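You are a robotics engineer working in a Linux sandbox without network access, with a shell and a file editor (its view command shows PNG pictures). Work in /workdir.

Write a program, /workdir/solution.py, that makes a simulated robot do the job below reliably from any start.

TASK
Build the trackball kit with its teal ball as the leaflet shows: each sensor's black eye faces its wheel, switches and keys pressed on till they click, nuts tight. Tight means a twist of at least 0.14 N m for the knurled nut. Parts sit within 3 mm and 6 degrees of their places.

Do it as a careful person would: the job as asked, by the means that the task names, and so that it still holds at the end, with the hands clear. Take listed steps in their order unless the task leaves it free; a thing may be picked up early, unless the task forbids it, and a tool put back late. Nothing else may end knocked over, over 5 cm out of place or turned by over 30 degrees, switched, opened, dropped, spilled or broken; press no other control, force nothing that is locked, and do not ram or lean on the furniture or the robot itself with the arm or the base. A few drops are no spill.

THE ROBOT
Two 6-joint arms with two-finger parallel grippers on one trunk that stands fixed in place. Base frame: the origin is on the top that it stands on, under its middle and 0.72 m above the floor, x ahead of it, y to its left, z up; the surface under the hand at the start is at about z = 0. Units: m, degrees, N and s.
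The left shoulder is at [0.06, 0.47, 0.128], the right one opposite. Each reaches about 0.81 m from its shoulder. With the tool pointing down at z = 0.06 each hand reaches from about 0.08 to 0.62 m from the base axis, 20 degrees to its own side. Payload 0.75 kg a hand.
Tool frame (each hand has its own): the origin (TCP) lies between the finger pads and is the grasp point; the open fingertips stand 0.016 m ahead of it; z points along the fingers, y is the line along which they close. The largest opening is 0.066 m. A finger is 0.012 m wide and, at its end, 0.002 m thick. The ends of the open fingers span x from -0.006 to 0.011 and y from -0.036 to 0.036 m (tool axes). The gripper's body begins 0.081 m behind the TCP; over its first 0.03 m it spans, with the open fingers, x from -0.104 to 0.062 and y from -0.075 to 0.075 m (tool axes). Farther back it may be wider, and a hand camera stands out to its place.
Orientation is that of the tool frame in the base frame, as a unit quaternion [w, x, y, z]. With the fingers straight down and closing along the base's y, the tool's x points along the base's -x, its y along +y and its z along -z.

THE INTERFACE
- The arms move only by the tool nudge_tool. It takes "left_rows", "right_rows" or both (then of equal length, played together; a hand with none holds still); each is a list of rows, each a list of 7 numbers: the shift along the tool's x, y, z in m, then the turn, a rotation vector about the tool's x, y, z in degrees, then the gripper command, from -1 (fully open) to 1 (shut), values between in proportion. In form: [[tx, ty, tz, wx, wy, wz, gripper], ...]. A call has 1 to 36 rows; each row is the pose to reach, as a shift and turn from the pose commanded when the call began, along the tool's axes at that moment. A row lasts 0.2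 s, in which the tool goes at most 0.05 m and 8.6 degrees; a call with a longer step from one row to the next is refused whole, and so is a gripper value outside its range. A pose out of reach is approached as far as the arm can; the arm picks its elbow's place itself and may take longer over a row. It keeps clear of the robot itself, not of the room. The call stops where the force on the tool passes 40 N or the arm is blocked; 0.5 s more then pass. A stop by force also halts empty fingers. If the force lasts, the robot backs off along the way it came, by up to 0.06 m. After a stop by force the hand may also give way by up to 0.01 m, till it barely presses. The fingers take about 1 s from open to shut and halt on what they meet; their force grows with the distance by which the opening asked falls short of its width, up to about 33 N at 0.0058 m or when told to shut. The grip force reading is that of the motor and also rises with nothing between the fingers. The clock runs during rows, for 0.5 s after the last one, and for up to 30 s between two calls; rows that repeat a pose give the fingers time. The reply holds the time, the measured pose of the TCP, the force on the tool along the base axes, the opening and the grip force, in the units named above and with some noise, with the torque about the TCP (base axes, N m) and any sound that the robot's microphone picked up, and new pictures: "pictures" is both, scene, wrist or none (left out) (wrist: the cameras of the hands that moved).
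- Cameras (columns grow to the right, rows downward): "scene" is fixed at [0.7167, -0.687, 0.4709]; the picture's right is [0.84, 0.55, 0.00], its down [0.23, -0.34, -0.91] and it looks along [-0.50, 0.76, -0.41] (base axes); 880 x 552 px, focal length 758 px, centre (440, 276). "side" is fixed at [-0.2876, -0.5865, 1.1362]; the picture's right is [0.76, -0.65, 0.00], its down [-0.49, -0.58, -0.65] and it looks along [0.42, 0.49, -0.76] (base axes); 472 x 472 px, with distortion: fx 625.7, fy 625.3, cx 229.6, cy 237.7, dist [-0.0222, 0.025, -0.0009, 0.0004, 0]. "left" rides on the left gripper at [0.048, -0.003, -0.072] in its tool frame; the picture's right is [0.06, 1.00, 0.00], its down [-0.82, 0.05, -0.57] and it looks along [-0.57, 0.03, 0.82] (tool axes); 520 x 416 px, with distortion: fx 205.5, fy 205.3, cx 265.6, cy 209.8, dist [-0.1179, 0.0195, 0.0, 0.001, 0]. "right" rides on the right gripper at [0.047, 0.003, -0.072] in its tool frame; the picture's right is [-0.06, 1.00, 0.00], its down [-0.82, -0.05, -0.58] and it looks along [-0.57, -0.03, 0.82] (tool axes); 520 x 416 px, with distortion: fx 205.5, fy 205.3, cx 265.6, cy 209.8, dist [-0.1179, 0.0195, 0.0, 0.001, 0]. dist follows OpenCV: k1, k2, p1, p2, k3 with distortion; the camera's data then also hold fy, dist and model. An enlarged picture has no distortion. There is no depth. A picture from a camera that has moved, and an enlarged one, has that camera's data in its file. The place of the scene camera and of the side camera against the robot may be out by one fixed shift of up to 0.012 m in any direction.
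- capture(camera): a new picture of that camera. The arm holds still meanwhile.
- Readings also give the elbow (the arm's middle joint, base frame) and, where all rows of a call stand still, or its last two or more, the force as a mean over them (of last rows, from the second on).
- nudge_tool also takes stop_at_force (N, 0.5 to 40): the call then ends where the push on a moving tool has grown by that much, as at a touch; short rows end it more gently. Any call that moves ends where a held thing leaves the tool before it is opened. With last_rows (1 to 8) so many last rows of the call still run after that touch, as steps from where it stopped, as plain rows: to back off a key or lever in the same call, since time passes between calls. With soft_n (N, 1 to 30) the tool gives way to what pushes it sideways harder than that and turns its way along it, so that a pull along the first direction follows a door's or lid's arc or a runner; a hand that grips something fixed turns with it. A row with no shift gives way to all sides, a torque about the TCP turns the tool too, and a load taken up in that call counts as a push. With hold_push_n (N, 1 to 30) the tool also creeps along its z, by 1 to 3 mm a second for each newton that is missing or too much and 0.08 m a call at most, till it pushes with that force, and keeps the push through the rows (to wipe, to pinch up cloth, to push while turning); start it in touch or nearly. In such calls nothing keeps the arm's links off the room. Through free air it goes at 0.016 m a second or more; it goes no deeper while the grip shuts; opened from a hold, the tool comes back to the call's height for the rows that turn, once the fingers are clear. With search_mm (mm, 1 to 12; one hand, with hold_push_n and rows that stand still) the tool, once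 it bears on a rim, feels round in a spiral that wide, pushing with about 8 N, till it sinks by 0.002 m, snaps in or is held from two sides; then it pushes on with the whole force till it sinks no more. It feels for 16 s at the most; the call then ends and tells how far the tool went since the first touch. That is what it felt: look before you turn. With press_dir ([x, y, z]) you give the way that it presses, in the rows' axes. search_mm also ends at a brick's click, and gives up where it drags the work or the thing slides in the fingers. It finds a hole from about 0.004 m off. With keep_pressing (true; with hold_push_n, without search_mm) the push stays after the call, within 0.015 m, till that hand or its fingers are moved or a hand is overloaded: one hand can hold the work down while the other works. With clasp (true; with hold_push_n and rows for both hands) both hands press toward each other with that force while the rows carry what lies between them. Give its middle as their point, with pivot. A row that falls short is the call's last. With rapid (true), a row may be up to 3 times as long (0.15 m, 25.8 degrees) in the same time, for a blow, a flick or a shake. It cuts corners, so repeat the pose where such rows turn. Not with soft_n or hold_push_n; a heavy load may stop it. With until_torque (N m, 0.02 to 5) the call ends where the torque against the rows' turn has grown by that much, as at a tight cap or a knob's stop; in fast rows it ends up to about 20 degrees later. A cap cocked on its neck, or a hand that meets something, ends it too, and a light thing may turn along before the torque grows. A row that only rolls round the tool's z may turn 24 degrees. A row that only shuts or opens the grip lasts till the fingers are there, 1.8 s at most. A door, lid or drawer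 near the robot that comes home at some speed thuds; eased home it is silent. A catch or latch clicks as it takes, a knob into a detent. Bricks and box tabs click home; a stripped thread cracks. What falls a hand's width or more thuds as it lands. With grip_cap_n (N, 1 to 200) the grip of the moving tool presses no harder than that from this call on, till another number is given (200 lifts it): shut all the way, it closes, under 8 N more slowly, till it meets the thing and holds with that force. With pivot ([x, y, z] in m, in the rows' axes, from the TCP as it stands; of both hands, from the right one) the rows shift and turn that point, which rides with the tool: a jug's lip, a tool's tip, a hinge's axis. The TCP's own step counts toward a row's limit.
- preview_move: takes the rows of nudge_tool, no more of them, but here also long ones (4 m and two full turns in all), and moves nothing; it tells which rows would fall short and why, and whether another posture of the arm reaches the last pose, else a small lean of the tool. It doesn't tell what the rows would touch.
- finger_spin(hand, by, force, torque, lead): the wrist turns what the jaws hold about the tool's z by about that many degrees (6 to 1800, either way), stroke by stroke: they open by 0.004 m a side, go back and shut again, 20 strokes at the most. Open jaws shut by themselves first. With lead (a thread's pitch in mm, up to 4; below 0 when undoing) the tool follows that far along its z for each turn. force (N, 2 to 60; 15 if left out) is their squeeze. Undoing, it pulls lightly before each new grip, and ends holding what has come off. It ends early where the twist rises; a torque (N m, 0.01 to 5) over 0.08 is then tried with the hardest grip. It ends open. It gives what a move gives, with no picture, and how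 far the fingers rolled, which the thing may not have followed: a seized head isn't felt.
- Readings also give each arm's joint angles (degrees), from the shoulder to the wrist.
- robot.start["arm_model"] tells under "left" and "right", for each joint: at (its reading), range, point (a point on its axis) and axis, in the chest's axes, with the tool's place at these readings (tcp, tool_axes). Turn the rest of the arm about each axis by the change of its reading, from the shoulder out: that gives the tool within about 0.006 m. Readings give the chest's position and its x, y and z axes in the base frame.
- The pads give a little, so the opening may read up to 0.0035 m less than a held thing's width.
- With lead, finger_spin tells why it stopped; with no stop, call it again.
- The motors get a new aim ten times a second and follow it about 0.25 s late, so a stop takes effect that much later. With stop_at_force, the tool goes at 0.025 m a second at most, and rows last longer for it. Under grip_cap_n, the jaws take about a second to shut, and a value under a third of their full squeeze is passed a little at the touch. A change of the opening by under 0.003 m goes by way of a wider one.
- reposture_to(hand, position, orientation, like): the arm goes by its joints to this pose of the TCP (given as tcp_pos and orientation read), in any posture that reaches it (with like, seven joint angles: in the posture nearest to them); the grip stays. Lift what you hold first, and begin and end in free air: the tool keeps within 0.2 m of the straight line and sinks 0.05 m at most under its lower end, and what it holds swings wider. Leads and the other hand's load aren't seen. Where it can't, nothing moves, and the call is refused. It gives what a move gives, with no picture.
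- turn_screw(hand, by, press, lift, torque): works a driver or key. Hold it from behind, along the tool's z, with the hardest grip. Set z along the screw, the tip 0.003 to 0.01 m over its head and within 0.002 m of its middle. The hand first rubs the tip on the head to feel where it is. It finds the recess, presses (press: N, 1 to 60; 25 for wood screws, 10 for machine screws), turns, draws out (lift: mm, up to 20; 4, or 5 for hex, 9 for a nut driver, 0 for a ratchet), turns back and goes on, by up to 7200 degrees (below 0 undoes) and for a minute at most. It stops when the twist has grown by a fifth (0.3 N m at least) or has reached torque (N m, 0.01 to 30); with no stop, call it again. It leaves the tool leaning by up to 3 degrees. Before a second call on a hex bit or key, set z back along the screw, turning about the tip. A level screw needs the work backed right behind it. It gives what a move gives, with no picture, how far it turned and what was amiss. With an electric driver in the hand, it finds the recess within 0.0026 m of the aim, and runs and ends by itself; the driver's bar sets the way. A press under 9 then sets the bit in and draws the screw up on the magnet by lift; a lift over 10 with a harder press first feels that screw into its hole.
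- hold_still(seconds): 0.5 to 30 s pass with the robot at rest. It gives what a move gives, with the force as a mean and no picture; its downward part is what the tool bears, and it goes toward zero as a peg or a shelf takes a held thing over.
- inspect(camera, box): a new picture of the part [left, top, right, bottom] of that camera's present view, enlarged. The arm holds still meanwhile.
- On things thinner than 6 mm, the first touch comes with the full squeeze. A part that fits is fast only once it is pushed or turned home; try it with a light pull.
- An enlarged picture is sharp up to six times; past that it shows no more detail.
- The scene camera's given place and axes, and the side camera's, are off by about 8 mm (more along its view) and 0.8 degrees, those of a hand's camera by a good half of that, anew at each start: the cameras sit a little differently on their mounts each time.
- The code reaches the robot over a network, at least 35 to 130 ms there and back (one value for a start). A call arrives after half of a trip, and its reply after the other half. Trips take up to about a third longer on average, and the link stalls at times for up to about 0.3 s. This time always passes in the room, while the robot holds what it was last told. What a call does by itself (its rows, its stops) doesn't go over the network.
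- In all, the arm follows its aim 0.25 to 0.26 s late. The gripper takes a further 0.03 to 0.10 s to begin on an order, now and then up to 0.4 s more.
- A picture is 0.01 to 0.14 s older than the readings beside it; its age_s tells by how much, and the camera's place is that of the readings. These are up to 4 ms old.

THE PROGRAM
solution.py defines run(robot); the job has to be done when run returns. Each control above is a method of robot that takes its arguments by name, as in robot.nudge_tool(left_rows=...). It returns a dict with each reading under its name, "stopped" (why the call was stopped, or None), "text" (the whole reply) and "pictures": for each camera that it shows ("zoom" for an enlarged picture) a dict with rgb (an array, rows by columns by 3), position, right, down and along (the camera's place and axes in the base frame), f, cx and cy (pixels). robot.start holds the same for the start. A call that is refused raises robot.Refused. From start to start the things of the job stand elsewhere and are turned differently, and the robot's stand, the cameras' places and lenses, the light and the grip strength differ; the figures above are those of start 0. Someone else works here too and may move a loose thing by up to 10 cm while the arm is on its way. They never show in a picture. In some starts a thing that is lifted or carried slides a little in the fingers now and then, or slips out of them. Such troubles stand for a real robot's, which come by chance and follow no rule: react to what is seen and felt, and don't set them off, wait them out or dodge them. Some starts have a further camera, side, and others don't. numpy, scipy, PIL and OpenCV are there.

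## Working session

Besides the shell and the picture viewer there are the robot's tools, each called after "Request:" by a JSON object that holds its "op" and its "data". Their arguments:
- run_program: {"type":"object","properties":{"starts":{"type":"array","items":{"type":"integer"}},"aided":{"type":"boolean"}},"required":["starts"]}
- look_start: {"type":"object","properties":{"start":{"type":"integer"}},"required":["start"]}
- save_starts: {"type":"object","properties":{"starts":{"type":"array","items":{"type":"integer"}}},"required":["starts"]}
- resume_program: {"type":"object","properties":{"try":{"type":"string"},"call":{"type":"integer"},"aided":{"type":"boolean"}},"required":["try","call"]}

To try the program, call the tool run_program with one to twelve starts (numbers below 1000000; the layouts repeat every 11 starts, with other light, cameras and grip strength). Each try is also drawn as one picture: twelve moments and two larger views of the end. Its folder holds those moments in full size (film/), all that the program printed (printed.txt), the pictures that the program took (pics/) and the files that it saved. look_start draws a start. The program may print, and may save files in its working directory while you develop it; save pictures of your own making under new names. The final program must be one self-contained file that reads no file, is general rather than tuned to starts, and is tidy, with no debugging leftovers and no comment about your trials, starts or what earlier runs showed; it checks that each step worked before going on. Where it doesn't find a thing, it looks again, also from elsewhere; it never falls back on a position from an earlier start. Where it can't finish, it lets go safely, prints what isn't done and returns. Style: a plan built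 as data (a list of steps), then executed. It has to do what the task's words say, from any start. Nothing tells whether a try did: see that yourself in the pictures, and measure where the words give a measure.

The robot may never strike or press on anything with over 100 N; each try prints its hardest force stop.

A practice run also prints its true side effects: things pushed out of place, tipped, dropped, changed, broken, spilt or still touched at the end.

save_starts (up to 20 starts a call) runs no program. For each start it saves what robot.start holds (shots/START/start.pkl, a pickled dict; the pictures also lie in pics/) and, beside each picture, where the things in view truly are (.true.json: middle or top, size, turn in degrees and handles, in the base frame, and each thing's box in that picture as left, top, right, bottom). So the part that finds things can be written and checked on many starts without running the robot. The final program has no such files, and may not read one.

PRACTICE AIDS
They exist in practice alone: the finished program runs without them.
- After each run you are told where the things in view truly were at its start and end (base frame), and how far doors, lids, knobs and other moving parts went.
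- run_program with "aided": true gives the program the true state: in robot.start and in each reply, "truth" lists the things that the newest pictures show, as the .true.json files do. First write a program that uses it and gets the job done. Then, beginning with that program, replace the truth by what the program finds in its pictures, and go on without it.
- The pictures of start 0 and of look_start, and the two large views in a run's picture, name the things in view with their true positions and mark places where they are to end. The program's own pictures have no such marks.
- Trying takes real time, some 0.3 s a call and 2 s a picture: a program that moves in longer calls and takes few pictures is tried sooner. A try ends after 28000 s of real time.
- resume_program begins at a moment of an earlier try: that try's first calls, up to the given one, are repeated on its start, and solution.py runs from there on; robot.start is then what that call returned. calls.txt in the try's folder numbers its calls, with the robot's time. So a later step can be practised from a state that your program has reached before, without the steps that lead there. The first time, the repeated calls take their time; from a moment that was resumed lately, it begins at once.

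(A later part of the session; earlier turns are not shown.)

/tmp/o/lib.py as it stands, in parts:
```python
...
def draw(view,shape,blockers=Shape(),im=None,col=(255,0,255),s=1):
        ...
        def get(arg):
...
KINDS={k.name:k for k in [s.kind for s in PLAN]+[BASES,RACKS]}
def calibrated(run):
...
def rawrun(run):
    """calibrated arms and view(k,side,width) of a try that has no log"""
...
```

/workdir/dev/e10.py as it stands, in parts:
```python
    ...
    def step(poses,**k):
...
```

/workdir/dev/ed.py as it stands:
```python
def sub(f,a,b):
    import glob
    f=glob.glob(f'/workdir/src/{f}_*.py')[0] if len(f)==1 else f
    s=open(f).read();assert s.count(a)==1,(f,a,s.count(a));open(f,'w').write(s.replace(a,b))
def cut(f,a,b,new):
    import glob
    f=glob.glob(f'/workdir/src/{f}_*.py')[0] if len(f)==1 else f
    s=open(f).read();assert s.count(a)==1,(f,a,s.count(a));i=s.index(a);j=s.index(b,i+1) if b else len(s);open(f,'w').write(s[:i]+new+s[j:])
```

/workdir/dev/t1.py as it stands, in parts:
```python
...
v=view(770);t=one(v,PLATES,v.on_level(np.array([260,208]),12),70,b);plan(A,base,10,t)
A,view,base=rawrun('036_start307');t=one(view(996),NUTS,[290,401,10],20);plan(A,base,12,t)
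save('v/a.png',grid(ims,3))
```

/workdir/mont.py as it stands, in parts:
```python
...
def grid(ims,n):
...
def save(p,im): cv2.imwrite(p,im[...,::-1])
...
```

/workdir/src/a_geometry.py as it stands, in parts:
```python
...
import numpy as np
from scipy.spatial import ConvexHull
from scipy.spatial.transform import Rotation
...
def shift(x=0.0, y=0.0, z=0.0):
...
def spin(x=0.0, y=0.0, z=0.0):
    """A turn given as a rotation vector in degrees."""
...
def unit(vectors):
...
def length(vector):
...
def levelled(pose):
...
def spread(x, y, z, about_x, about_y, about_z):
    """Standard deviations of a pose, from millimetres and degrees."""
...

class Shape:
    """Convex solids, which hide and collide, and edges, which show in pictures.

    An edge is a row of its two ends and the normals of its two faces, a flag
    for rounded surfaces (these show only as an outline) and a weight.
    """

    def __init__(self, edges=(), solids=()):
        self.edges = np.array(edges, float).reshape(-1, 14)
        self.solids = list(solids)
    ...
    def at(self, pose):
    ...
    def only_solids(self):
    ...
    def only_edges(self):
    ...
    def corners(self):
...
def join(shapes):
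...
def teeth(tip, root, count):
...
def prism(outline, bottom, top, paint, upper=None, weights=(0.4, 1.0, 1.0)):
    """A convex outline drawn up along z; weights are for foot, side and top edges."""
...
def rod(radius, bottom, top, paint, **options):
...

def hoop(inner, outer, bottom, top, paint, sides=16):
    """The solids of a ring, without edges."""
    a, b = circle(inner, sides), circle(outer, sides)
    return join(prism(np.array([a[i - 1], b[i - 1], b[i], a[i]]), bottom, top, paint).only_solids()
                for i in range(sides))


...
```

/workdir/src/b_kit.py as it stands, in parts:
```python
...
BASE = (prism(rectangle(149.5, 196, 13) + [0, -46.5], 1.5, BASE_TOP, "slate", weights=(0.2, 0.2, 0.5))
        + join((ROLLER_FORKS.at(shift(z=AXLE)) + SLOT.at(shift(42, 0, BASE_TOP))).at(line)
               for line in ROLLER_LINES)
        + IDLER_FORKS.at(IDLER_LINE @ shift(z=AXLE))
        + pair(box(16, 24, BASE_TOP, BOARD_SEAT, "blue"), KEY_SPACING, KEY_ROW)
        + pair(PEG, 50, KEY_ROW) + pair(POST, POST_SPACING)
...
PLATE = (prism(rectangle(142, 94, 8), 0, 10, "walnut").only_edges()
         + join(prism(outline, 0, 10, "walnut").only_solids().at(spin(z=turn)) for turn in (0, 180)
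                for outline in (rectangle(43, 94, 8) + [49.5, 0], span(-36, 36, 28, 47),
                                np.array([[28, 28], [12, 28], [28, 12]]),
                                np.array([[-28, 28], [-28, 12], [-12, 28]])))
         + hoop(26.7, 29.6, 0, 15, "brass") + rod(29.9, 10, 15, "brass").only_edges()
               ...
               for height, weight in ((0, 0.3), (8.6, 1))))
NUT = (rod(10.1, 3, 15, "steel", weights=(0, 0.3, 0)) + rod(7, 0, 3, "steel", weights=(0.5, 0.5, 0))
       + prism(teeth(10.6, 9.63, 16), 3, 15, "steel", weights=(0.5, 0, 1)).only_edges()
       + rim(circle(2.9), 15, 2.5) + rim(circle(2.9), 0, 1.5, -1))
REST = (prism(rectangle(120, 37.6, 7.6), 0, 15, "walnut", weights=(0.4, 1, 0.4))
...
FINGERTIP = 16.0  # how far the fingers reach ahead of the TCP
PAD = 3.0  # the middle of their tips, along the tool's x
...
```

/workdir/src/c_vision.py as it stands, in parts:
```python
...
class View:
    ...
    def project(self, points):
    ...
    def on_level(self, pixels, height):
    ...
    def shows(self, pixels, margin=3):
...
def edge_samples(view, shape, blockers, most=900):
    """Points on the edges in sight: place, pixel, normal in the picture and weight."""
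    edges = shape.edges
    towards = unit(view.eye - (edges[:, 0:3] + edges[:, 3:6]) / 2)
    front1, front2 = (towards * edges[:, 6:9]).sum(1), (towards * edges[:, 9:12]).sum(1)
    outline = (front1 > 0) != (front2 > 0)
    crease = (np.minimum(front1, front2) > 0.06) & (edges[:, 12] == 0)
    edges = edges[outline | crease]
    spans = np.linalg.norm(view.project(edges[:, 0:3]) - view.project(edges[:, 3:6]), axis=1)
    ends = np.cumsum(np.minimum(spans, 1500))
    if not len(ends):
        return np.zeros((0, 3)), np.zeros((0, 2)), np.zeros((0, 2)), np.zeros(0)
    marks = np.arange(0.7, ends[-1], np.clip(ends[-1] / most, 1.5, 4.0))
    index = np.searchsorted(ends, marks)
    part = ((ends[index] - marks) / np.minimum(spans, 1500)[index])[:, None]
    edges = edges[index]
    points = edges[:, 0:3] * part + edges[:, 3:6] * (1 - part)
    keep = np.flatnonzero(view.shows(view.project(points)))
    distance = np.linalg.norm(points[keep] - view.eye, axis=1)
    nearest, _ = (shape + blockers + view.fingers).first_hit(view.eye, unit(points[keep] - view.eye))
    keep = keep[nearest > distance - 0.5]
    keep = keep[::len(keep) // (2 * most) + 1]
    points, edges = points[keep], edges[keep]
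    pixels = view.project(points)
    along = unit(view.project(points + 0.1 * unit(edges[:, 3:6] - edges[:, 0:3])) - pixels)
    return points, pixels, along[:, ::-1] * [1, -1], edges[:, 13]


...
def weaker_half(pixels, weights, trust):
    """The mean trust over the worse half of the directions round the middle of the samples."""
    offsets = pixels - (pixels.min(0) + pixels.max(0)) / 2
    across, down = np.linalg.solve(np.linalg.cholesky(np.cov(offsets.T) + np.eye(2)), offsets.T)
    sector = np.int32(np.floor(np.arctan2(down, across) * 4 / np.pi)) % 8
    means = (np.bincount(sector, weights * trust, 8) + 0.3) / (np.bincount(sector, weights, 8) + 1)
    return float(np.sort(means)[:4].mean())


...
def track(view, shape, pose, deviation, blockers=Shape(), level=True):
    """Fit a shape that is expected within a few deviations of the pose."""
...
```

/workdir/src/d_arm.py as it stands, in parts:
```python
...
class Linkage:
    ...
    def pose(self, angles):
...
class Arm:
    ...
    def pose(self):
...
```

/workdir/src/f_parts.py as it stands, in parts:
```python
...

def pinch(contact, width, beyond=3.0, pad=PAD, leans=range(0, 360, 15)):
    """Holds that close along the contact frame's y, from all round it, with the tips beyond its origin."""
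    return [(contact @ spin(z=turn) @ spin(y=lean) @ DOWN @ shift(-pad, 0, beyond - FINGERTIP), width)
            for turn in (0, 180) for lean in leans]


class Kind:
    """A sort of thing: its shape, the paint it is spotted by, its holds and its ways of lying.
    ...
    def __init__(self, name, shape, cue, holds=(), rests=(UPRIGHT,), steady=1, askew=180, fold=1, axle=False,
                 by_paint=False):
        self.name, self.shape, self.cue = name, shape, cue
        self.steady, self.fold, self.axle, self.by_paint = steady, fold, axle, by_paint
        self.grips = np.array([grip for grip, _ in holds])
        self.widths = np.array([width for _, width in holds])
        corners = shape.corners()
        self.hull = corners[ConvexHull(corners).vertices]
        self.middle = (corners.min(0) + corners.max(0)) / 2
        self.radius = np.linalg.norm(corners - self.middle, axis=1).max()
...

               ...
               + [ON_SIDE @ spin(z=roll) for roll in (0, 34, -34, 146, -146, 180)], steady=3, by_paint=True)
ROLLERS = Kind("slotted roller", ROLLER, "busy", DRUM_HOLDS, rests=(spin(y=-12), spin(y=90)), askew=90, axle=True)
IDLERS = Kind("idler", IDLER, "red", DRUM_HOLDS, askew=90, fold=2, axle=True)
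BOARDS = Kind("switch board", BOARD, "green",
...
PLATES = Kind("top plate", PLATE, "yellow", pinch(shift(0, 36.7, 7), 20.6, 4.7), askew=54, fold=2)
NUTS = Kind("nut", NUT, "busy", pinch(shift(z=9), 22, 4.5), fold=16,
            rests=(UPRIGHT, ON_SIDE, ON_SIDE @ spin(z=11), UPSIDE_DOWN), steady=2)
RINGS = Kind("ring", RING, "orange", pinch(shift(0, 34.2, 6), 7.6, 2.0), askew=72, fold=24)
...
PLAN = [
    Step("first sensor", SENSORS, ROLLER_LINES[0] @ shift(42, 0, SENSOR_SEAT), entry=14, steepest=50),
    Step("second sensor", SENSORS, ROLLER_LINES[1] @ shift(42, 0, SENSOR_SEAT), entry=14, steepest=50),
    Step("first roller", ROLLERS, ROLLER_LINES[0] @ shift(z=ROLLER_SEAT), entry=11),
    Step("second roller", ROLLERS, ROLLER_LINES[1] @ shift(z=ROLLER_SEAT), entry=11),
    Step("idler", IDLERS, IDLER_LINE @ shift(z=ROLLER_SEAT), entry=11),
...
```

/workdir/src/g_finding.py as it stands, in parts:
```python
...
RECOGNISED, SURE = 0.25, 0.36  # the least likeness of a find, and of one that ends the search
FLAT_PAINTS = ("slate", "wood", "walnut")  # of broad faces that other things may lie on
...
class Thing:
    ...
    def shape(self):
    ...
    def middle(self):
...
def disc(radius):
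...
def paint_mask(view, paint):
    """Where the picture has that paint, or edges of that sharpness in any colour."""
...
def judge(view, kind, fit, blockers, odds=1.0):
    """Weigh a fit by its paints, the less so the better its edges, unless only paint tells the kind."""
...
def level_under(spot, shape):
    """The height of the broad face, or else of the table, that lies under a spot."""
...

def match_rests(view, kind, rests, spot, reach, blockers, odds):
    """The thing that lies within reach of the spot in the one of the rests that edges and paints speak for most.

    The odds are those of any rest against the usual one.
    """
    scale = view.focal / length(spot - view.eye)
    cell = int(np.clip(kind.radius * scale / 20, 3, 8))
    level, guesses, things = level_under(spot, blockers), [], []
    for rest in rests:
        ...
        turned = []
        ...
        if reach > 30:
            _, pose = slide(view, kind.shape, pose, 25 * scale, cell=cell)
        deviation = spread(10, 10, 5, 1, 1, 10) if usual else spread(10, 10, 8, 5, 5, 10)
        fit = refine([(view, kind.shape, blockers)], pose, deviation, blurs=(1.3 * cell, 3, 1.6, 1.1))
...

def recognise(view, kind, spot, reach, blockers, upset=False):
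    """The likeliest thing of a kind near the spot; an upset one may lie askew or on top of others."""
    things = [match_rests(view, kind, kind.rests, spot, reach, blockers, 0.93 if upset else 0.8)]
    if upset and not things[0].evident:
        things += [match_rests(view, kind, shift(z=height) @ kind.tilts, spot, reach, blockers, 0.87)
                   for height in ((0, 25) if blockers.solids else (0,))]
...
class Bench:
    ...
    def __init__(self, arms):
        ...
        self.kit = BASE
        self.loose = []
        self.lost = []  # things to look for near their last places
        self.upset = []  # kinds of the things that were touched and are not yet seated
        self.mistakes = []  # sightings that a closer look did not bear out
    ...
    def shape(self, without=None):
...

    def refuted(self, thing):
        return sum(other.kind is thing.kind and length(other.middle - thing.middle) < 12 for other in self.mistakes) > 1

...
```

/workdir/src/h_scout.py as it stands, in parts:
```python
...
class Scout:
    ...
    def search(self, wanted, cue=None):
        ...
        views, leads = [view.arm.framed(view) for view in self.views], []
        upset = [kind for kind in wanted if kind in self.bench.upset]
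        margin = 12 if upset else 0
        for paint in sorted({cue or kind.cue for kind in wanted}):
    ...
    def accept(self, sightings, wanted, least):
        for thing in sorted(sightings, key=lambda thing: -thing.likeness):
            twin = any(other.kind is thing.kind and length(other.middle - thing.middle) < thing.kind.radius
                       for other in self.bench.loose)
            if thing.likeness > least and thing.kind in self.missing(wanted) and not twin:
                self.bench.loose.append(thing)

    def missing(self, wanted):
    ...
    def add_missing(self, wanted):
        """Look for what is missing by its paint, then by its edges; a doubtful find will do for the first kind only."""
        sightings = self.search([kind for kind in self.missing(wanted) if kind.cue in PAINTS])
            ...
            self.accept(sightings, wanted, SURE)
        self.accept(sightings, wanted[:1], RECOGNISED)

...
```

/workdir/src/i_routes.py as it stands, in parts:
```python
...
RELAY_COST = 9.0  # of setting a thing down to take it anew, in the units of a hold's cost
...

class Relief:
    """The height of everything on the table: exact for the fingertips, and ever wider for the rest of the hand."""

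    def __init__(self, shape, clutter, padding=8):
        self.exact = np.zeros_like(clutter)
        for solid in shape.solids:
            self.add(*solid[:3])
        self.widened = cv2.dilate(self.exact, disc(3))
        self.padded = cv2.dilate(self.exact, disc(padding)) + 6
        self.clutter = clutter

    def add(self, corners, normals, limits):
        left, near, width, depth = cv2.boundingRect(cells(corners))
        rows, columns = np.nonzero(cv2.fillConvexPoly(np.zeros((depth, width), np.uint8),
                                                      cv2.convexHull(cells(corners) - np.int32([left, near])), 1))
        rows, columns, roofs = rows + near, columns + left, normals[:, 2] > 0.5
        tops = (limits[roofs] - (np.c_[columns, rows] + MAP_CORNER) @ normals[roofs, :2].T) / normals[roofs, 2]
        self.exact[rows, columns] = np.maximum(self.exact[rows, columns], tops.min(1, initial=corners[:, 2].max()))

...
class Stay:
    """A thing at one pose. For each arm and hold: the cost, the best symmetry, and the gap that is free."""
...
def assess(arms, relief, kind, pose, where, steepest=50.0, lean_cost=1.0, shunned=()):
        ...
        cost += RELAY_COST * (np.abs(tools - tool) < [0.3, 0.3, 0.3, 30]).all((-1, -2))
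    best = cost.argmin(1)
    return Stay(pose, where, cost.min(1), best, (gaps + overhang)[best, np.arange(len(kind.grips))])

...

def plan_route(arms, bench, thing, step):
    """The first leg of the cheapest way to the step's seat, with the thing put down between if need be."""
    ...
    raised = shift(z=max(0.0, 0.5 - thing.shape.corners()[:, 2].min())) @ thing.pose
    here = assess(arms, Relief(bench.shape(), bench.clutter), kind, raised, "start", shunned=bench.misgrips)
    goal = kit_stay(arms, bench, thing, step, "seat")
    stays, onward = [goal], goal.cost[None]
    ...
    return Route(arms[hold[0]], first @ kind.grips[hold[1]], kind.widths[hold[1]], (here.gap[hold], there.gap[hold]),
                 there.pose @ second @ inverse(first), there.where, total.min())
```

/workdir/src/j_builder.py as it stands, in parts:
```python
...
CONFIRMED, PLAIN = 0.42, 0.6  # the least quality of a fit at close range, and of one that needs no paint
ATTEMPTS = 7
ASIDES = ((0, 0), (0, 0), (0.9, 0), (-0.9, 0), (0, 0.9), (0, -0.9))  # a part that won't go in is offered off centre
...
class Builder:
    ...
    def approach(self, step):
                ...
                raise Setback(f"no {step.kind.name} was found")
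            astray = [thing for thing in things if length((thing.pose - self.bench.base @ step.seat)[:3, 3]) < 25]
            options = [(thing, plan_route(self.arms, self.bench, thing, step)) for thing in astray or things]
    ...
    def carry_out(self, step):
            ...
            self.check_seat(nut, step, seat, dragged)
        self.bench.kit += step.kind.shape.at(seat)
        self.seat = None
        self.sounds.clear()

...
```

```bash
cd /workdir/dev; cat > nl.py <<'E'
import lib
from lib import *
import multiprocessing as mp
def job(s):
    A,view,st,log,notes,base=calibrated(f'038_start{s}');out=[];on=False;seen=[]
    for n in notes:
        if n[1]=='info' and n[2]=='STEP': on='nut' in n[3]
        if n[1]=='kit': base=levelled(n[3])
        if not(on and n[1]=='lead'): continue
        c=[x for x in n[4] if x[0]=='nut']
        if not c: continue
        v=view(n[5]);T=[t for t in log[n[5]][2].get('truth',[]) if 'nut' in t['name'] and length(v.project(np.array(t['centre'])*1e3)-[260,208])<170]
        if c[0][1]<.25 and not T: continue
        if T and T[0].get('tilt',0)<20:
            key=tuple(T[0]['centre'])
            if key in seen: continue
            seen.append(key)
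        b=(BASE+PLATE.at(PLAN[10].seat)).at(base).only_solids();b=Shape((),[x for x in b.solids if length(np.clip(n[2],x[0].min(0),x[0].max(0))-n[2])<70])
        t=recognise(v,NUTS,n[2],22+abs(NUTS.radius-n[3]),b,True)
        hit=bool(T) and length(v.project(np.array(T[0]['centre'])*1e3)-v.project(t.middle))<70
        out.append((('T%3d'%T[0].get('tilt',0) if T else 'none')+(' hit' if hit else ''),s,n[5]+1,round(c[0][1],2),round(t.likeness,2),round(np.degrees(np.arccos(t.pose[2,2])))))
    return out
R=sum(mp.Pool(2).map(job,(298,301,303,304,305,306),1),[])
for k,g in itertools.groupby(sorted(R),lambda r:r[0]): print(k,' '.join(f'{r[1]}:{r[2]} {r[3]}>{r[4]} t{r[5]};' for r in g))
E
cat > e1.py <<'E'
from ed import *
sub('c','''    """The mean trust over the worse half of the directions round the middle of the samples."""
''','''    """The mean trust over the worse half of the directions round the samples' middle; edges in line count once."""
    weights = weights / cKDTree(pixels).query_ball_point(pixels, 1.4, return_length=True)
''')
sub('a','import ConvexHull','import ConvexHull, cKDTree')
E
python3 e1.py; time python3 nl.py
```

```text
T  0 303:487 0.12>0.12 t109; 304:330 0.07>0.07 t84;
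T  0 hit 298:372 0.58>0.61 t1; 298:633 0.66>0.67 t1; 298:696 0.59>0.62 t1; 301:623 0.44>0.45 t0; 303:417 0.59>0.59 t1; 304:520 0.63>0.64 t2; 304:573 0.57>0.57 t2; 305:671 0.55>0.56 t0; 306:351 0.63>0.63 t0;
T  9 hit 298:345 0.64>0.64 t0; 298:406 0.65>0.66 t0;
T 86 hit 305:532 0.25>0.25 t81; 305:541 0.24>0.24 t81; 305:669 0.11>0.11 t160; 305:699 0.12>0.13 t103;
T 90 hit 301:621 0.2>0.21 t16; 301:638 0.42>0.45 t96; 301:829 0.31>0.34 t102; 301:848 0.32>0.34 t102;
T171 hit 303:594 0.51>0.52 t173; 303:595 0.25>0.27 t72;
T180 hit 303:771 0.56>0.56 t177; 303:777 0.54>0.55 t178; 303:833 0.54>0.54 t178; 306:318 0.5>0.5 t177; 306:422 0.48>0.48 t178; 306:434 0.52>0.52 t179; 306:435 0.5>0.51 t178; 306:565 0.54>0.54 t178; 306:590 0.48>0.48 t177; 306:742 0.49>0.5 t178; 306:760 0.56>0.56 t179; 306:907 0.51>0.51 t178; 306:924 0.52>0.52 t178;
none 298:343 0.25>0.3 t109; 298:486 0.29>0.11 t90; 298:490 0.33>0.31 t87; 298:494 0.28>0.24 t52; 298:700 0.28>0.21 t53; 301:613 0.25>0.24 t119; 303:355 0.47>0.48 t89; 303:396 0.37>0.24 t91; 303:400 0.44>0.17 t79; 303:489 0.33>0.22 t74; 303:491 0.32>0.28 t80; 303:518 0.31>0.31 t96; 303:526 0.4>0.38 t91; 305:498 0.32>0.28 t89; 305:691 0.38>0.45 t89; 306:551 0.35>0.33 t87; 306:568 0.27>0.28 t5; 306:578 0.25>0.25 t85; 306:728 0.28>0.25 t92; 306:903 0.26>0.26 t53; 306:919 0.37>0.1 t0; 306:920 0.57>0.57 t3;
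real	2m16.322s
user	3m44.523s
sys	0m0.369s
```

```bash
cd /workdir/dev; cp ../old/src_038/c_vision.py ../old/src_038/a_geometry.py ../src/; cat > t4.py <<'E'
from lib import *
ims=[];C={}
for a in '305:532 305:541 305:669 301:621 301:638 301:829 303:487 304:330 303:355 305:691 303:594 298:633'.split():
    run,c=a.split(':');run=f'038_start{run}';c=int(c)
    if run not in C: C[run]=calibrated(run)
    A,view,st,log,notes,base=C[run];v=view(c-1);im=v.rgb.copy()
    for n in notes:
        if n[1]=='lead' and n[5]==c-1: k,l,p=[x for x in n[4] if x[0]=='nut'][0];draw(v,KINDS[k].shape.at(p),im=im)
    cs,_=cv2.findContours(np.uint8(paint_mask(v,'faint')),cv2.RETR_LIST,cv2.CHAIN_APPROX_NONE);cv2.drawContours(im,cs,-1,(0,255,0),1)
    cv2.putText(im,a,(2,16),0,.6,(255,255,255),2);ims.append(im)
save('v/a.png',cv2.resize(grid(ims,4),None,fx=.85,fy=.85,interpolation=cv2.INTER_AREA))
E
python3 t4.py
```

```text
(no output)
```

View /workdir/dev/v/a.png

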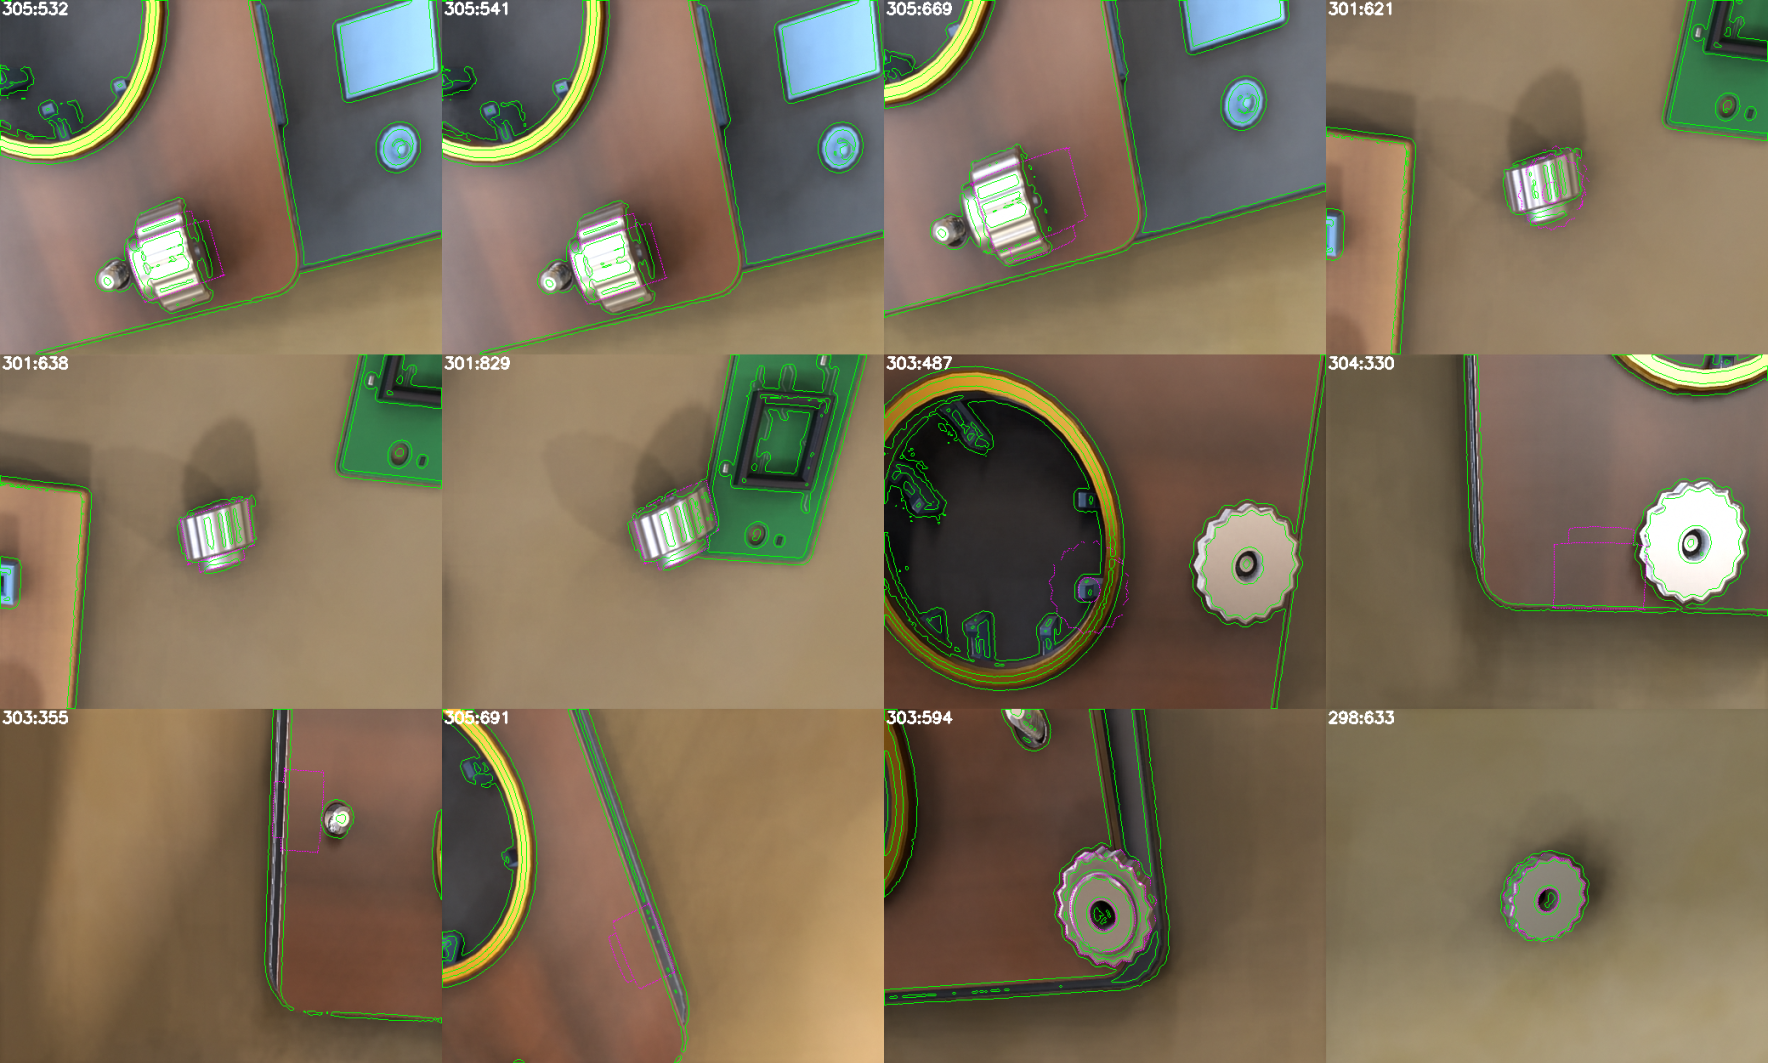

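```bash
cd /workdir/dev; cat q1.py; cat > e1.py <<'E'
from ed import *
sub('b','''NUT = (rod(10.1, 3, 15, "steel", weights=(0, 0.3, 0)) + rod(7, 0, 3, "steel", weights=(0.5, 0.5, 0))
       + prism(teeth(10.6, 9.63, 16), 3, 15, "steel", weights=(0.5, 0, 1)).only_edges()
''','''KNURL = teeth(10.6, 9.63, 16)
NUT = (rod(10.1, 3, 15, "steel", weights=(0, 0.3, 0)) + rod(7, 0, 3, "steel", weights=(0.5, 0.5, 0))
       + prism(KNURL, 3, 15, "steel", weights=(0.5, 0, 1)).only_edges() + ribs(KNURL, 3, 15, 0.5)
''')
sub('a','''def hoop(''','''def ribs(outline, bottom, top, weight):
    """Edges along z at the corners of an outline, which show from outside it."""
    return Shape([[x, y, bottom, x, y, top, *unit([x, y, 0]), *unit([x, y, 0]), 0, weight] for x, y in outline])


def hoop(''')
sub('g','''def match_rests(view, kind, rests, spot, reach, blockers, odds):''','''def level_seen(view, spot, shape):
    """The height of the highest broad face, or else of the table, on the line of sight to a spot."""
    tops = [corners[:, 2].max() for corners, *_, paint in shape.solids if paint in FLAT_PAINTS]
    return max([0.0] + [top for top in tops if level_under(view.on_level(view.project(spot), top), shape) == top])


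def match_rests(view, kind, rests, spot, reach, blockers, odds):''')
sub('g','level, guesses, things = level_under(spot, blockers), [], []','level, guesses, things = level_seen(view, spot, blockers), [], []')
E
python3 e1.py; time python3 nl.py
```

```text
from lib import *
import collections
Q=collections.defaultdict(list)
for run in sorted(glob.glob('/workdir/runs/034_*')):
    A,view,st,log,notes,base=calibrated(run);k=0
    for n in notes:
        if n[1] in('measure','load') and (n[2]=='nut' or n[2] in('red switch','yellow switch')):
            k+=1
            if n[2]=='nut' and n[1]=='measure' and k%2: continue
            v=view(n[0]-1);f=track(v,KINDS[n[2]].shape,n[4],spread(1.5,1.5,1,2,2,5));t=twist_between(n[4],f.pose)*D57
            Q[n[2][-6:],n[1]].append([n[6] if n[1]=='measure' else n[3],f.quality,length(t[:2]),t[2],length(t[3:5])])
for k,q in Q.items(): q=np.array(q);print(k,len(q),'mean',q.mean(0),'min',q.min(0),'max',q.max(0))
T  0 303:487 0.12>0.09 t144; 304:330 0.07>0.03 t126;
T  0 hit 298:372 0.58>0.56 t1; 298:633 0.66>0.59 t1; 298:696 0.59>0.56 t1; 301:623 0.44>0.37 t5; 303:417 0.59>0.59 t1; 304:520 0.63>0.6 t2; 304:573 0.57>0.56 t2; 305:671 0.55>0.56 t26; 306:351 0.63>0.63 t0;
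T  9 hit 298:345 0.64>0.64 t0; 298:406 0.65>0.65 t1;
T 86 hit 305:532 0.25>0.34 t86; 305:541 0.24>0.35 t86; 305:669 0.11>0.33 t87; 305:699 0.12>0.33 t90;
T 90 hit 301:621 0.2>0.47 t95; 301:638 0.42>0.47 t95; 301:829 0.31>0.43 t98; 301:848 0.32>0.39 t102;
T171 hit 303:594 0.51>0.5 t173; 303:595 0.25>0.2 t68;
T180 hit 303:771 0.56>0.55 t177; 303:777 0.54>0.55 t177; 303:833 0.54>0.52 t178; 306:318 0.5>0.5 t177; 306:422 0.48>0.48 t178; 306:434 0.52>0.52 t179; 306:435 0.5>0.5 t178; 306:565 0.54>0.54 t178; 306:590 0.48>0.48 t177; 306:742 0.49>0.49 t178; 306:760 0.56>0.56 t179; 306:907 0.51>0.51 t178; 306:924 0.52>0.52 t178;
none 298:343 0.25>0.11 t109; 298:486 0.29>0.09 t83; 298:490 0.33>0.14 t89; 298:494 0.28>0.18 t91; 298:700 0.28>0.17 t91; 301:613 0.25>0.18 t31; 303:355 0.47>0.23 t83; 303:396 0.37>0.22 t90; 303:400 0.44>0.19 t88; 303:489 0.33>0.11 t74; 303:491 0.32>0.22 t91; 303:518 0.31>0.25 t90; 303:526 0.4>0.2 t90; 305:498 0.32>0.12 t16; 305:691 0.38>0.09 t36; 306:551 0.35>0.3 t0; 306:568 0.27>0.26 t5; 306:578 0.25>0.24 t40; 306:728 0.28>0.19 t34; 306:903 0.26>0.18 t54; 306:919 0.37>0.07 t179; 306:920 0.57>0.53 t4;
real	2m47.850s
user	4m29.967s
sys	0m0.265s
```

```bash
cd /workdir/dev; cat > e1.py <<'E'
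from ed import *
cut('a','def ribs(','def hoop(','''def ribs(outline, bottom, top, weight):
    """Edges along z at the corners of an outline; their normals are short, so that they show only nearly face on."""
    normals = np.c_[unit(outline) * GRAZING / 0.72, np.zeros(len(outline))]
    return Shape([[x, y, bottom, x, y, top, *normal, *normal, 0, weight] for (x, y), normal in zip(outline, normals)])


''')
sub('a','''class Shape:
''','''GRAZING = 0.06  # a face shows its edges if its normal points toward the eye by more than this


class Shape:
''')
sub('c','front2) > 0.06)','front2) > GRAZING)')
sub('b','ribs(KNURL, 3, 15, 0.5)','ribs(KNURL, 3, 15, 0.9)')
E
python3 e1.py; time python3 nl.py; cat > t4.py <<'E'
from lib import *
ims=[]
def one(v,spot):
    t=recognise(v,NUTS,np.array(spot,float),20,Shape(),True);im=draw(v,t.shape);cv2.putText(im,f'{t.likeness:.2f} q{t.quality:.2f} z{t.middle[2]:.0f} t{np.degrees(np.arccos(t.pose[2,2])):.0f}',(2,16),0,.6,(255,255,255),2);ims.append(im)
for s,lo,hi in((301,660,890),(303,598,612)):
  A,view,st,log,notes,base=calibrated(f'038_start{s}')
  for n in notes:
    if lo<n[0]<hi and n[1] in('measure','load'):
        v=view(n[0]-1);f=track(v,NUT,n[4],spread(1.5,1.5,1.5,3,3,3));t=judge(v,NUTS,f,Shape());im=draw(v,t.shape);cv2.putText(im,f'{n[0]} {n[3]:.2f}>{t.likeness:.2f} q{n[6] if n[1]=="measure" else n[3]:.2f}>{t.quality:.2f} z{t.middle[2]:.0f} t{np.degrees(np.arccos(t.pose[2,2])):.0f}',(2,16),0,.6,(255,255,255),2);ims.append(im)
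A,view,base=rawrun('036_start307');one(view(996),[290,401,10])
save('v/a.png',cv2.resize(grid(ims,4),None,fx=.75,fy=.75,interpolation=cv2.INTER_AREA))
E
python3 t4.py; python3 lg.py 038_start301 nut | tail -2 | cut -c1-900
```

```text
T  0 303:487 0.12>0.12 t19; 304:330 0.07>0.03 t126;
T  0 hit 298:372 0.58>0.58 t1; 298:633 0.66>0.66 t1; 298:696 0.59>0.59 t1; 301:623 0.44>0.44 t0; 303:417 0.59>0.59 t1; 304:520 0.63>0.63 t2; 304:573 0.57>0.57 t2; 305:671 0.55>0.55 t0; 306:351 0.63>0.63 t0;
T  9 hit 298:345 0.64>0.64 t0; 298:406 0.65>0.65 t1;
T 86 hit 305:532 0.25>0.29 t90; 305:541 0.24>0.29 t97; 305:669 0.11>0.32 t87; 305:699 0.12>0.37 t91;
T 90 hit 301:621 0.2>0.44 t91; 301:638 0.42>0.43 t100; 301:829 0.31>0.38 t89; 301:848 0.32>0.4 t88;
T171 303:595 0.25>0.23 t90;
T171 hit 303:594 0.51>0.51 t173;
T180 hit 303:771 0.56>0.56 t177; 303:777 0.54>0.54 t177; 303:833 0.54>0.54 t178; 306:318 0.5>0.5 t177; 306:422 0.48>0.48 t178; 306:434 0.52>0.52 t179; 306:435 0.5>0.5 t178; 306:565 0.54>0.54 t178; 306:590 0.48>0.48 t177; 306:742 0.49>0.49 t178; 306:760 0.56>0.56 t179; 306:907 0.51>0.51 t178; 306:924 0.52>0.52 t178;
none 298:343 0.25>0.18 t109; 298:486 0.29>0.1 t92; 298:490 0.33>0.19 t89; 298:494 0.28>0.24 t91; 298:700 0.28>0.23 t90; 301:613 0.25>0.19 t68; 303:355 0.47>0.28 t83; 303:396 0.37>0.15 t93; 303:400 0.44>0.17 t88; 303:489 0.33>0.1 t74; 303:491 0.32>0.21 t81; 303:518 0.31>0.17 t89; 303:526 0.4>0.18 t90; 305:498 0.32>0.14 t42; 305:691 0.38>0.25 t90; 306:551 0.35>0.3 t0; 306:568 0.27>0.27 t5; 306:578 0.25>0.27 t128; 306:728 0.28>0.23 t34; 306:903 0.26>0.19 t55; 306:919 0.37>0.09 t0; 306:920 0.57>0.57 t3;
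== first nut left c48 w22 g7.0 7.0 RELAY 405.0 225.0 @858; meas 0.39 z9.6 [-0.3 -0.3 -3.5 -12.5 -2.0 4.8] @862; meas 0.28 z10.6 [-0.3 -0.1 1.0 -2.0 2.6 -1.4] @864; meas 0.31 z10.9 [-0.1 0.4 0.3 -0.1 -0.2 -0.0] @870; grasp [-0.5 -0.7 0.1 2.0 -2.1 0.8]; shut 20.2; load 0.54 [-0.0 0.1 -0.2 3.7 -1.1 -0.6] @875; sink p0(-0.2 0.2 5.2); p0(0.1 0.1 3.1); p0(-0.3 0.3 0.5); p0(0.0 -0.2 -0.7); p2(0.2 -0.3 -0.8); p4(0.4 -0.3 -0.9); 
== first nut left c35 w22 g7.0 7.0 RELAY 405.0 225.0 @887; CPU 590.0 252.0; 
real	2m34.331s
user	4m9.978s
sys	0m0.272s
```

View /workdir/dev/v/a.png

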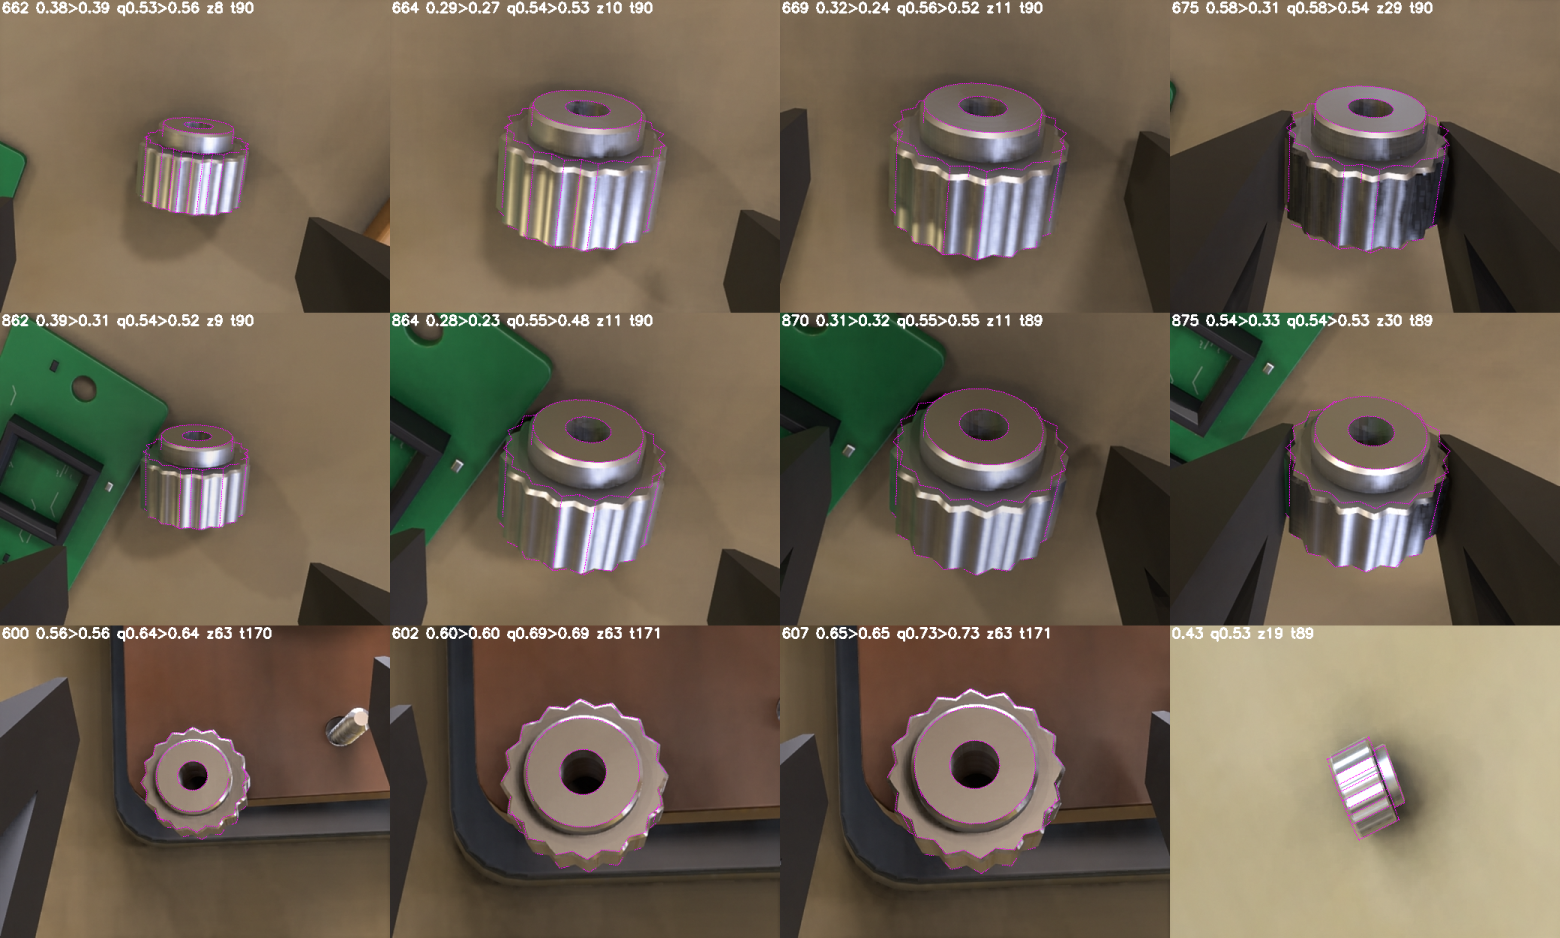

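```bash
cd /workdir/dev; cat > e1.py <<'E'
from ed import *
# holds with a cost
sub('f','''def pinch(contact, width, beyond=3.0, pad=PAD, leans=range(0, 360, 15)):''','''def pinch(contact, width, beyond=3.0, pad=PAD, leans=range(0, 360, 15), cost=0.0):''')
sub('f','beyond - FINGERTIP), width)','beyond - FINGERTIP), width, cost)')
sub('f','''        self.grips = np.array([grip for grip, _ in holds])
        self.widths = np.array([width for _, width in holds])
''','''        self.grips, self.widths, self.costs = (np.array([hold[k] for hold in holds]) for k in range(3))
''')
sub('f','''NUTS = Kind("nut", NUT, "busy", pinch(shift(z=9), 22, 4.5), fold=16,
''','''NUTS = Kind("nut", NUT, "busy", pinch(shift(z=9), 22, 4.5) + pinch(shift(z=7.5), 22, 2.5, cost=5), fold=16,
''')
sub('f','rests=(spin(y=-12), spin(y=90)), askew=90, axle=True)','rests=(spin(y=-12),), askew=36, axle=True)')
sub('f','DRUM_HOLDS, askew=90, fold=2','DRUM_HOLDS, askew=36, fold=2')
sub('i','''    best = cost.argmin(1)
    return Stay(pose, where, cost.min(1), best,''','''    best = cost.argmin(1)
    return Stay(pose, where, cost.min(1) + kind.costs, best,''')
# tight spots
cut('i','''class Relief:''','''    def add(self''','''class Relief:
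    """The height of everything on the table: exact for the fingertips, and ever wider for the rest of the hand.

    With paring, all but the spared shape is taken to be narrower by that much.
    """

    def __init__(self, shape, clutter, padding=8, paring=0, spared=Shape()):
        self.exact = np.zeros_like(clutter)
        for solid in shape.solids:
            self.add(*solid[:3])
        self.exact = cv2.erode(self.exact, disc(paring))
        for solid in spared.solids:
            self.add(*solid[:3])
        self.widened = cv2.dilate(self.exact, disc(3))
        self.padded = cv2.dilate(self.exact, disc(padding)) + 6
        self.clutter = clutter

''')
sub('i','def plan_route(arms, bench, thing, step):','def cheapest_route(arms, bench, thing, step, paring):')
sub('i','''    here = assess(arms, Relief(bench.shape(), bench.clutter), kind, raised, "start", shunned=bench.misgrips)
''','''    relief = Relief(bench.shape(without=thing), bench.clutter, paring=paring, spared=thing.shape)
    here = assess(arms, relief, kind, raised, "start", shunned=bench.misgrips)
''')
sub('i','''there.where, total.min())
''','''there.where, total.min() + RELAY_COST * paring)


def plan_route(arms, bench, thing, step):
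    """A route that keeps clear of everything, else one on which the fingers may brush the thing's neighbours."""
    for paring in (0, 3, 7, 11):
        route = cheapest_route(arms, bench, thing, step, paring)
        if np.isfinite(route.cost):
            break
    return route
''')
# recognition
sub('g','''def match_rests(view, kind, rests, spot, reach, blockers, odds):''','''def match_rests(view, kind, rests, spot, reach, blockers, odds, depth):''')
sub('g','''    The odds are those of any rest against the usual one.
''','''    Any rest but the usual one has those odds against it, and a height that is uncertain by depth.
''')
sub('g','else spread(10, 10, 8, 5, 5, 10)','else spread(10, 10, depth, 5, 5, 10)')
sub('g','0.93 if upset else 0.8)]','0.93 if upset else 0.8, 4)]')
sub('g','blockers, 0.87)','blockers, 0.87, 8)')
sub('g','''        self.loose = []
''','''        self.loose = []
        self.seated = []  # things with their poses in the kit's frame
''')
sub('g','''    def refuted(self, thing):
''','''    def knows(self, thing):
        others = self.loose + [Thing(part.kind, self.base @ part.pose) for part in self.seated]
        return any(other.kind is thing.kind and length((other.middle - thing.middle)[:2]) < thing.kind.radius
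                   for other in others)

    def refuted(self, thing):
''')
sub('h','''            twin = any(other.kind is thing.kind and length(other.middle - thing.middle) < thing.kind.radius
                       for other in self.bench.loose)
            if thing.likeness > least and thing.kind in self.missing(wanted) and not twin:
''','''            if thing.likeness > least and thing.kind in self.missing(wanted) and not self.bench.knows(thing):
''')
sub('h','''        upset = [kind for kind in wanted if kind in self.bench.upset]
''','''        upset = [kind for kind in wanted if kind in self.bench.upset and cue in (None, kind.cue)]
''')
sub('h','''        """Look for what is missing by its paint, then by its edges; a doubtful find will do for the first kind only."""''','''        """Look for what is missing by paint, then by edges; a doubtful find will do if it is next or was upset."""''')
sub('h','''        self.accept(sightings, wanted[:1], RECOGNISED)''','''        self.accept(sightings, wanted[:1] + [kind for kind in wanted[1:] if kind in self.bench.upset], RECOGNISED)''')
sub('j','''        self.bench.kit += step.kind.shape.at(seat)
''','''        self.bench.kit += step.kind.shape.at(seat)
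        self.bench.seated.append(Thing(step.kind, seat))
''')
sub('j','step.seat)[:3, 3]) < 25]','step.seat)[:3, 3]) < 40]')
sub('j','ATTEMPTS = 7','ATTEMPTS = 9')
E
python3 e1.py; python3 nh.py 303:818 306:422 304:575 296:707 297:746 307:373 301:829 | grep route; cat > t4.py <<'E'
from lib import *
A,view,st,log,notes,base=calibrated('038_start301')
print([(n[5]+1,n[2].round(),round(n[3]),[round(x[1],2) for x in n[4] if x[0]=='nut']) for n in notes if n[1]=='lead' and n[0]>646 and n[2][0]>590])
ims=[]
for i in range(646,760):
    if log[i][0]=='inspect' and log[i][1]['box'][1]==0 and log[i][1]['camera']=='left':
        v=view(i)
        if v.shows(v.project(np.array([679,325,10]))) and len(ims)<3:
            im=v.rgb.copy()
            for x in(680,700): cv2.line(im,*[tuple(np.int32(v.project(np.array([x,y,12]))).tolist()) for y in(200,450)],(255,0,0))
            ims.append(im)
save('v/a.png',grid(ims,3))
E
python3 t4.py
```

```text
303:818 nut [166.48  39.86   7.94] [ 0.04  0.01 -1.  ] here [1.19 1.83] [18 18] upright 448 leeway [np.int64(424), np.int64(344)] route 86.2 table
306:422 nut [304.39 486.08   7.92] [ 0.   -0.04 -1.  ] here [1.82  inf] [20  0] upright 448 leeway [np.int64(376), np.int64(0)] route 77.2 table
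304:575 nut [174.66 466.07   7.71] [ 0.02 -0.02  1.  ] here [inf inf] [0 0] upright 448 leeway [np.int64(126), np.int64(0)] route 83.2 table
296:707 slotted roller [328.4  113.5    8.52] [ 0.15 -0.    0.99] here [inf inf] [0 0] upright 66 leeway [np.int64(59), np.int64(20)] route 67.6 seat
297:746 idler [321.52  78.45  21.2 ] [-0.  0.  1.] here [inf inf] [0 0] upright 124 leeway [np.int64(104), np.int64(52)] route 31.2 seat
307:373 sensor [311.72 121.33   7.26] [0.92 0.01 0.4 ] here [inf inf] [0 0] upright 36 leeway [np.int64(36), np.int64(8)] route 49.9 seat
301:829 nut [172.2  196.83  10.84] [ 0.19  0.98 -0.1 ] here [1.98 6.73] [38 10] upright 192 leeway [np.int64(168), np.int64(32)] route 47.5 table
[(739, array([ 653., -552.,   12.]), 18, []), (804, array([618., 238.,  12.]), 12, []), (738, array([ 651., -552.,   12.]), 13, []), (805, array([618., 238.,  12.]), 14, []), (799, array([606., 167.,  12.]), 11, []), (803, array([604., 238.,  12.]), 4, []), (820, array([ 660., -486.,   12.]), 21, [np.float64(0.06)]), (831, array([646., 235.,  12.]), 5, [np.float64(0.15)]), (838, array([ 644., -496.,   12.]), 31, [np.float64(0.05)]), (850, array([646., 234.,  12.]), 5, [np.float64(0.12)])]
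```

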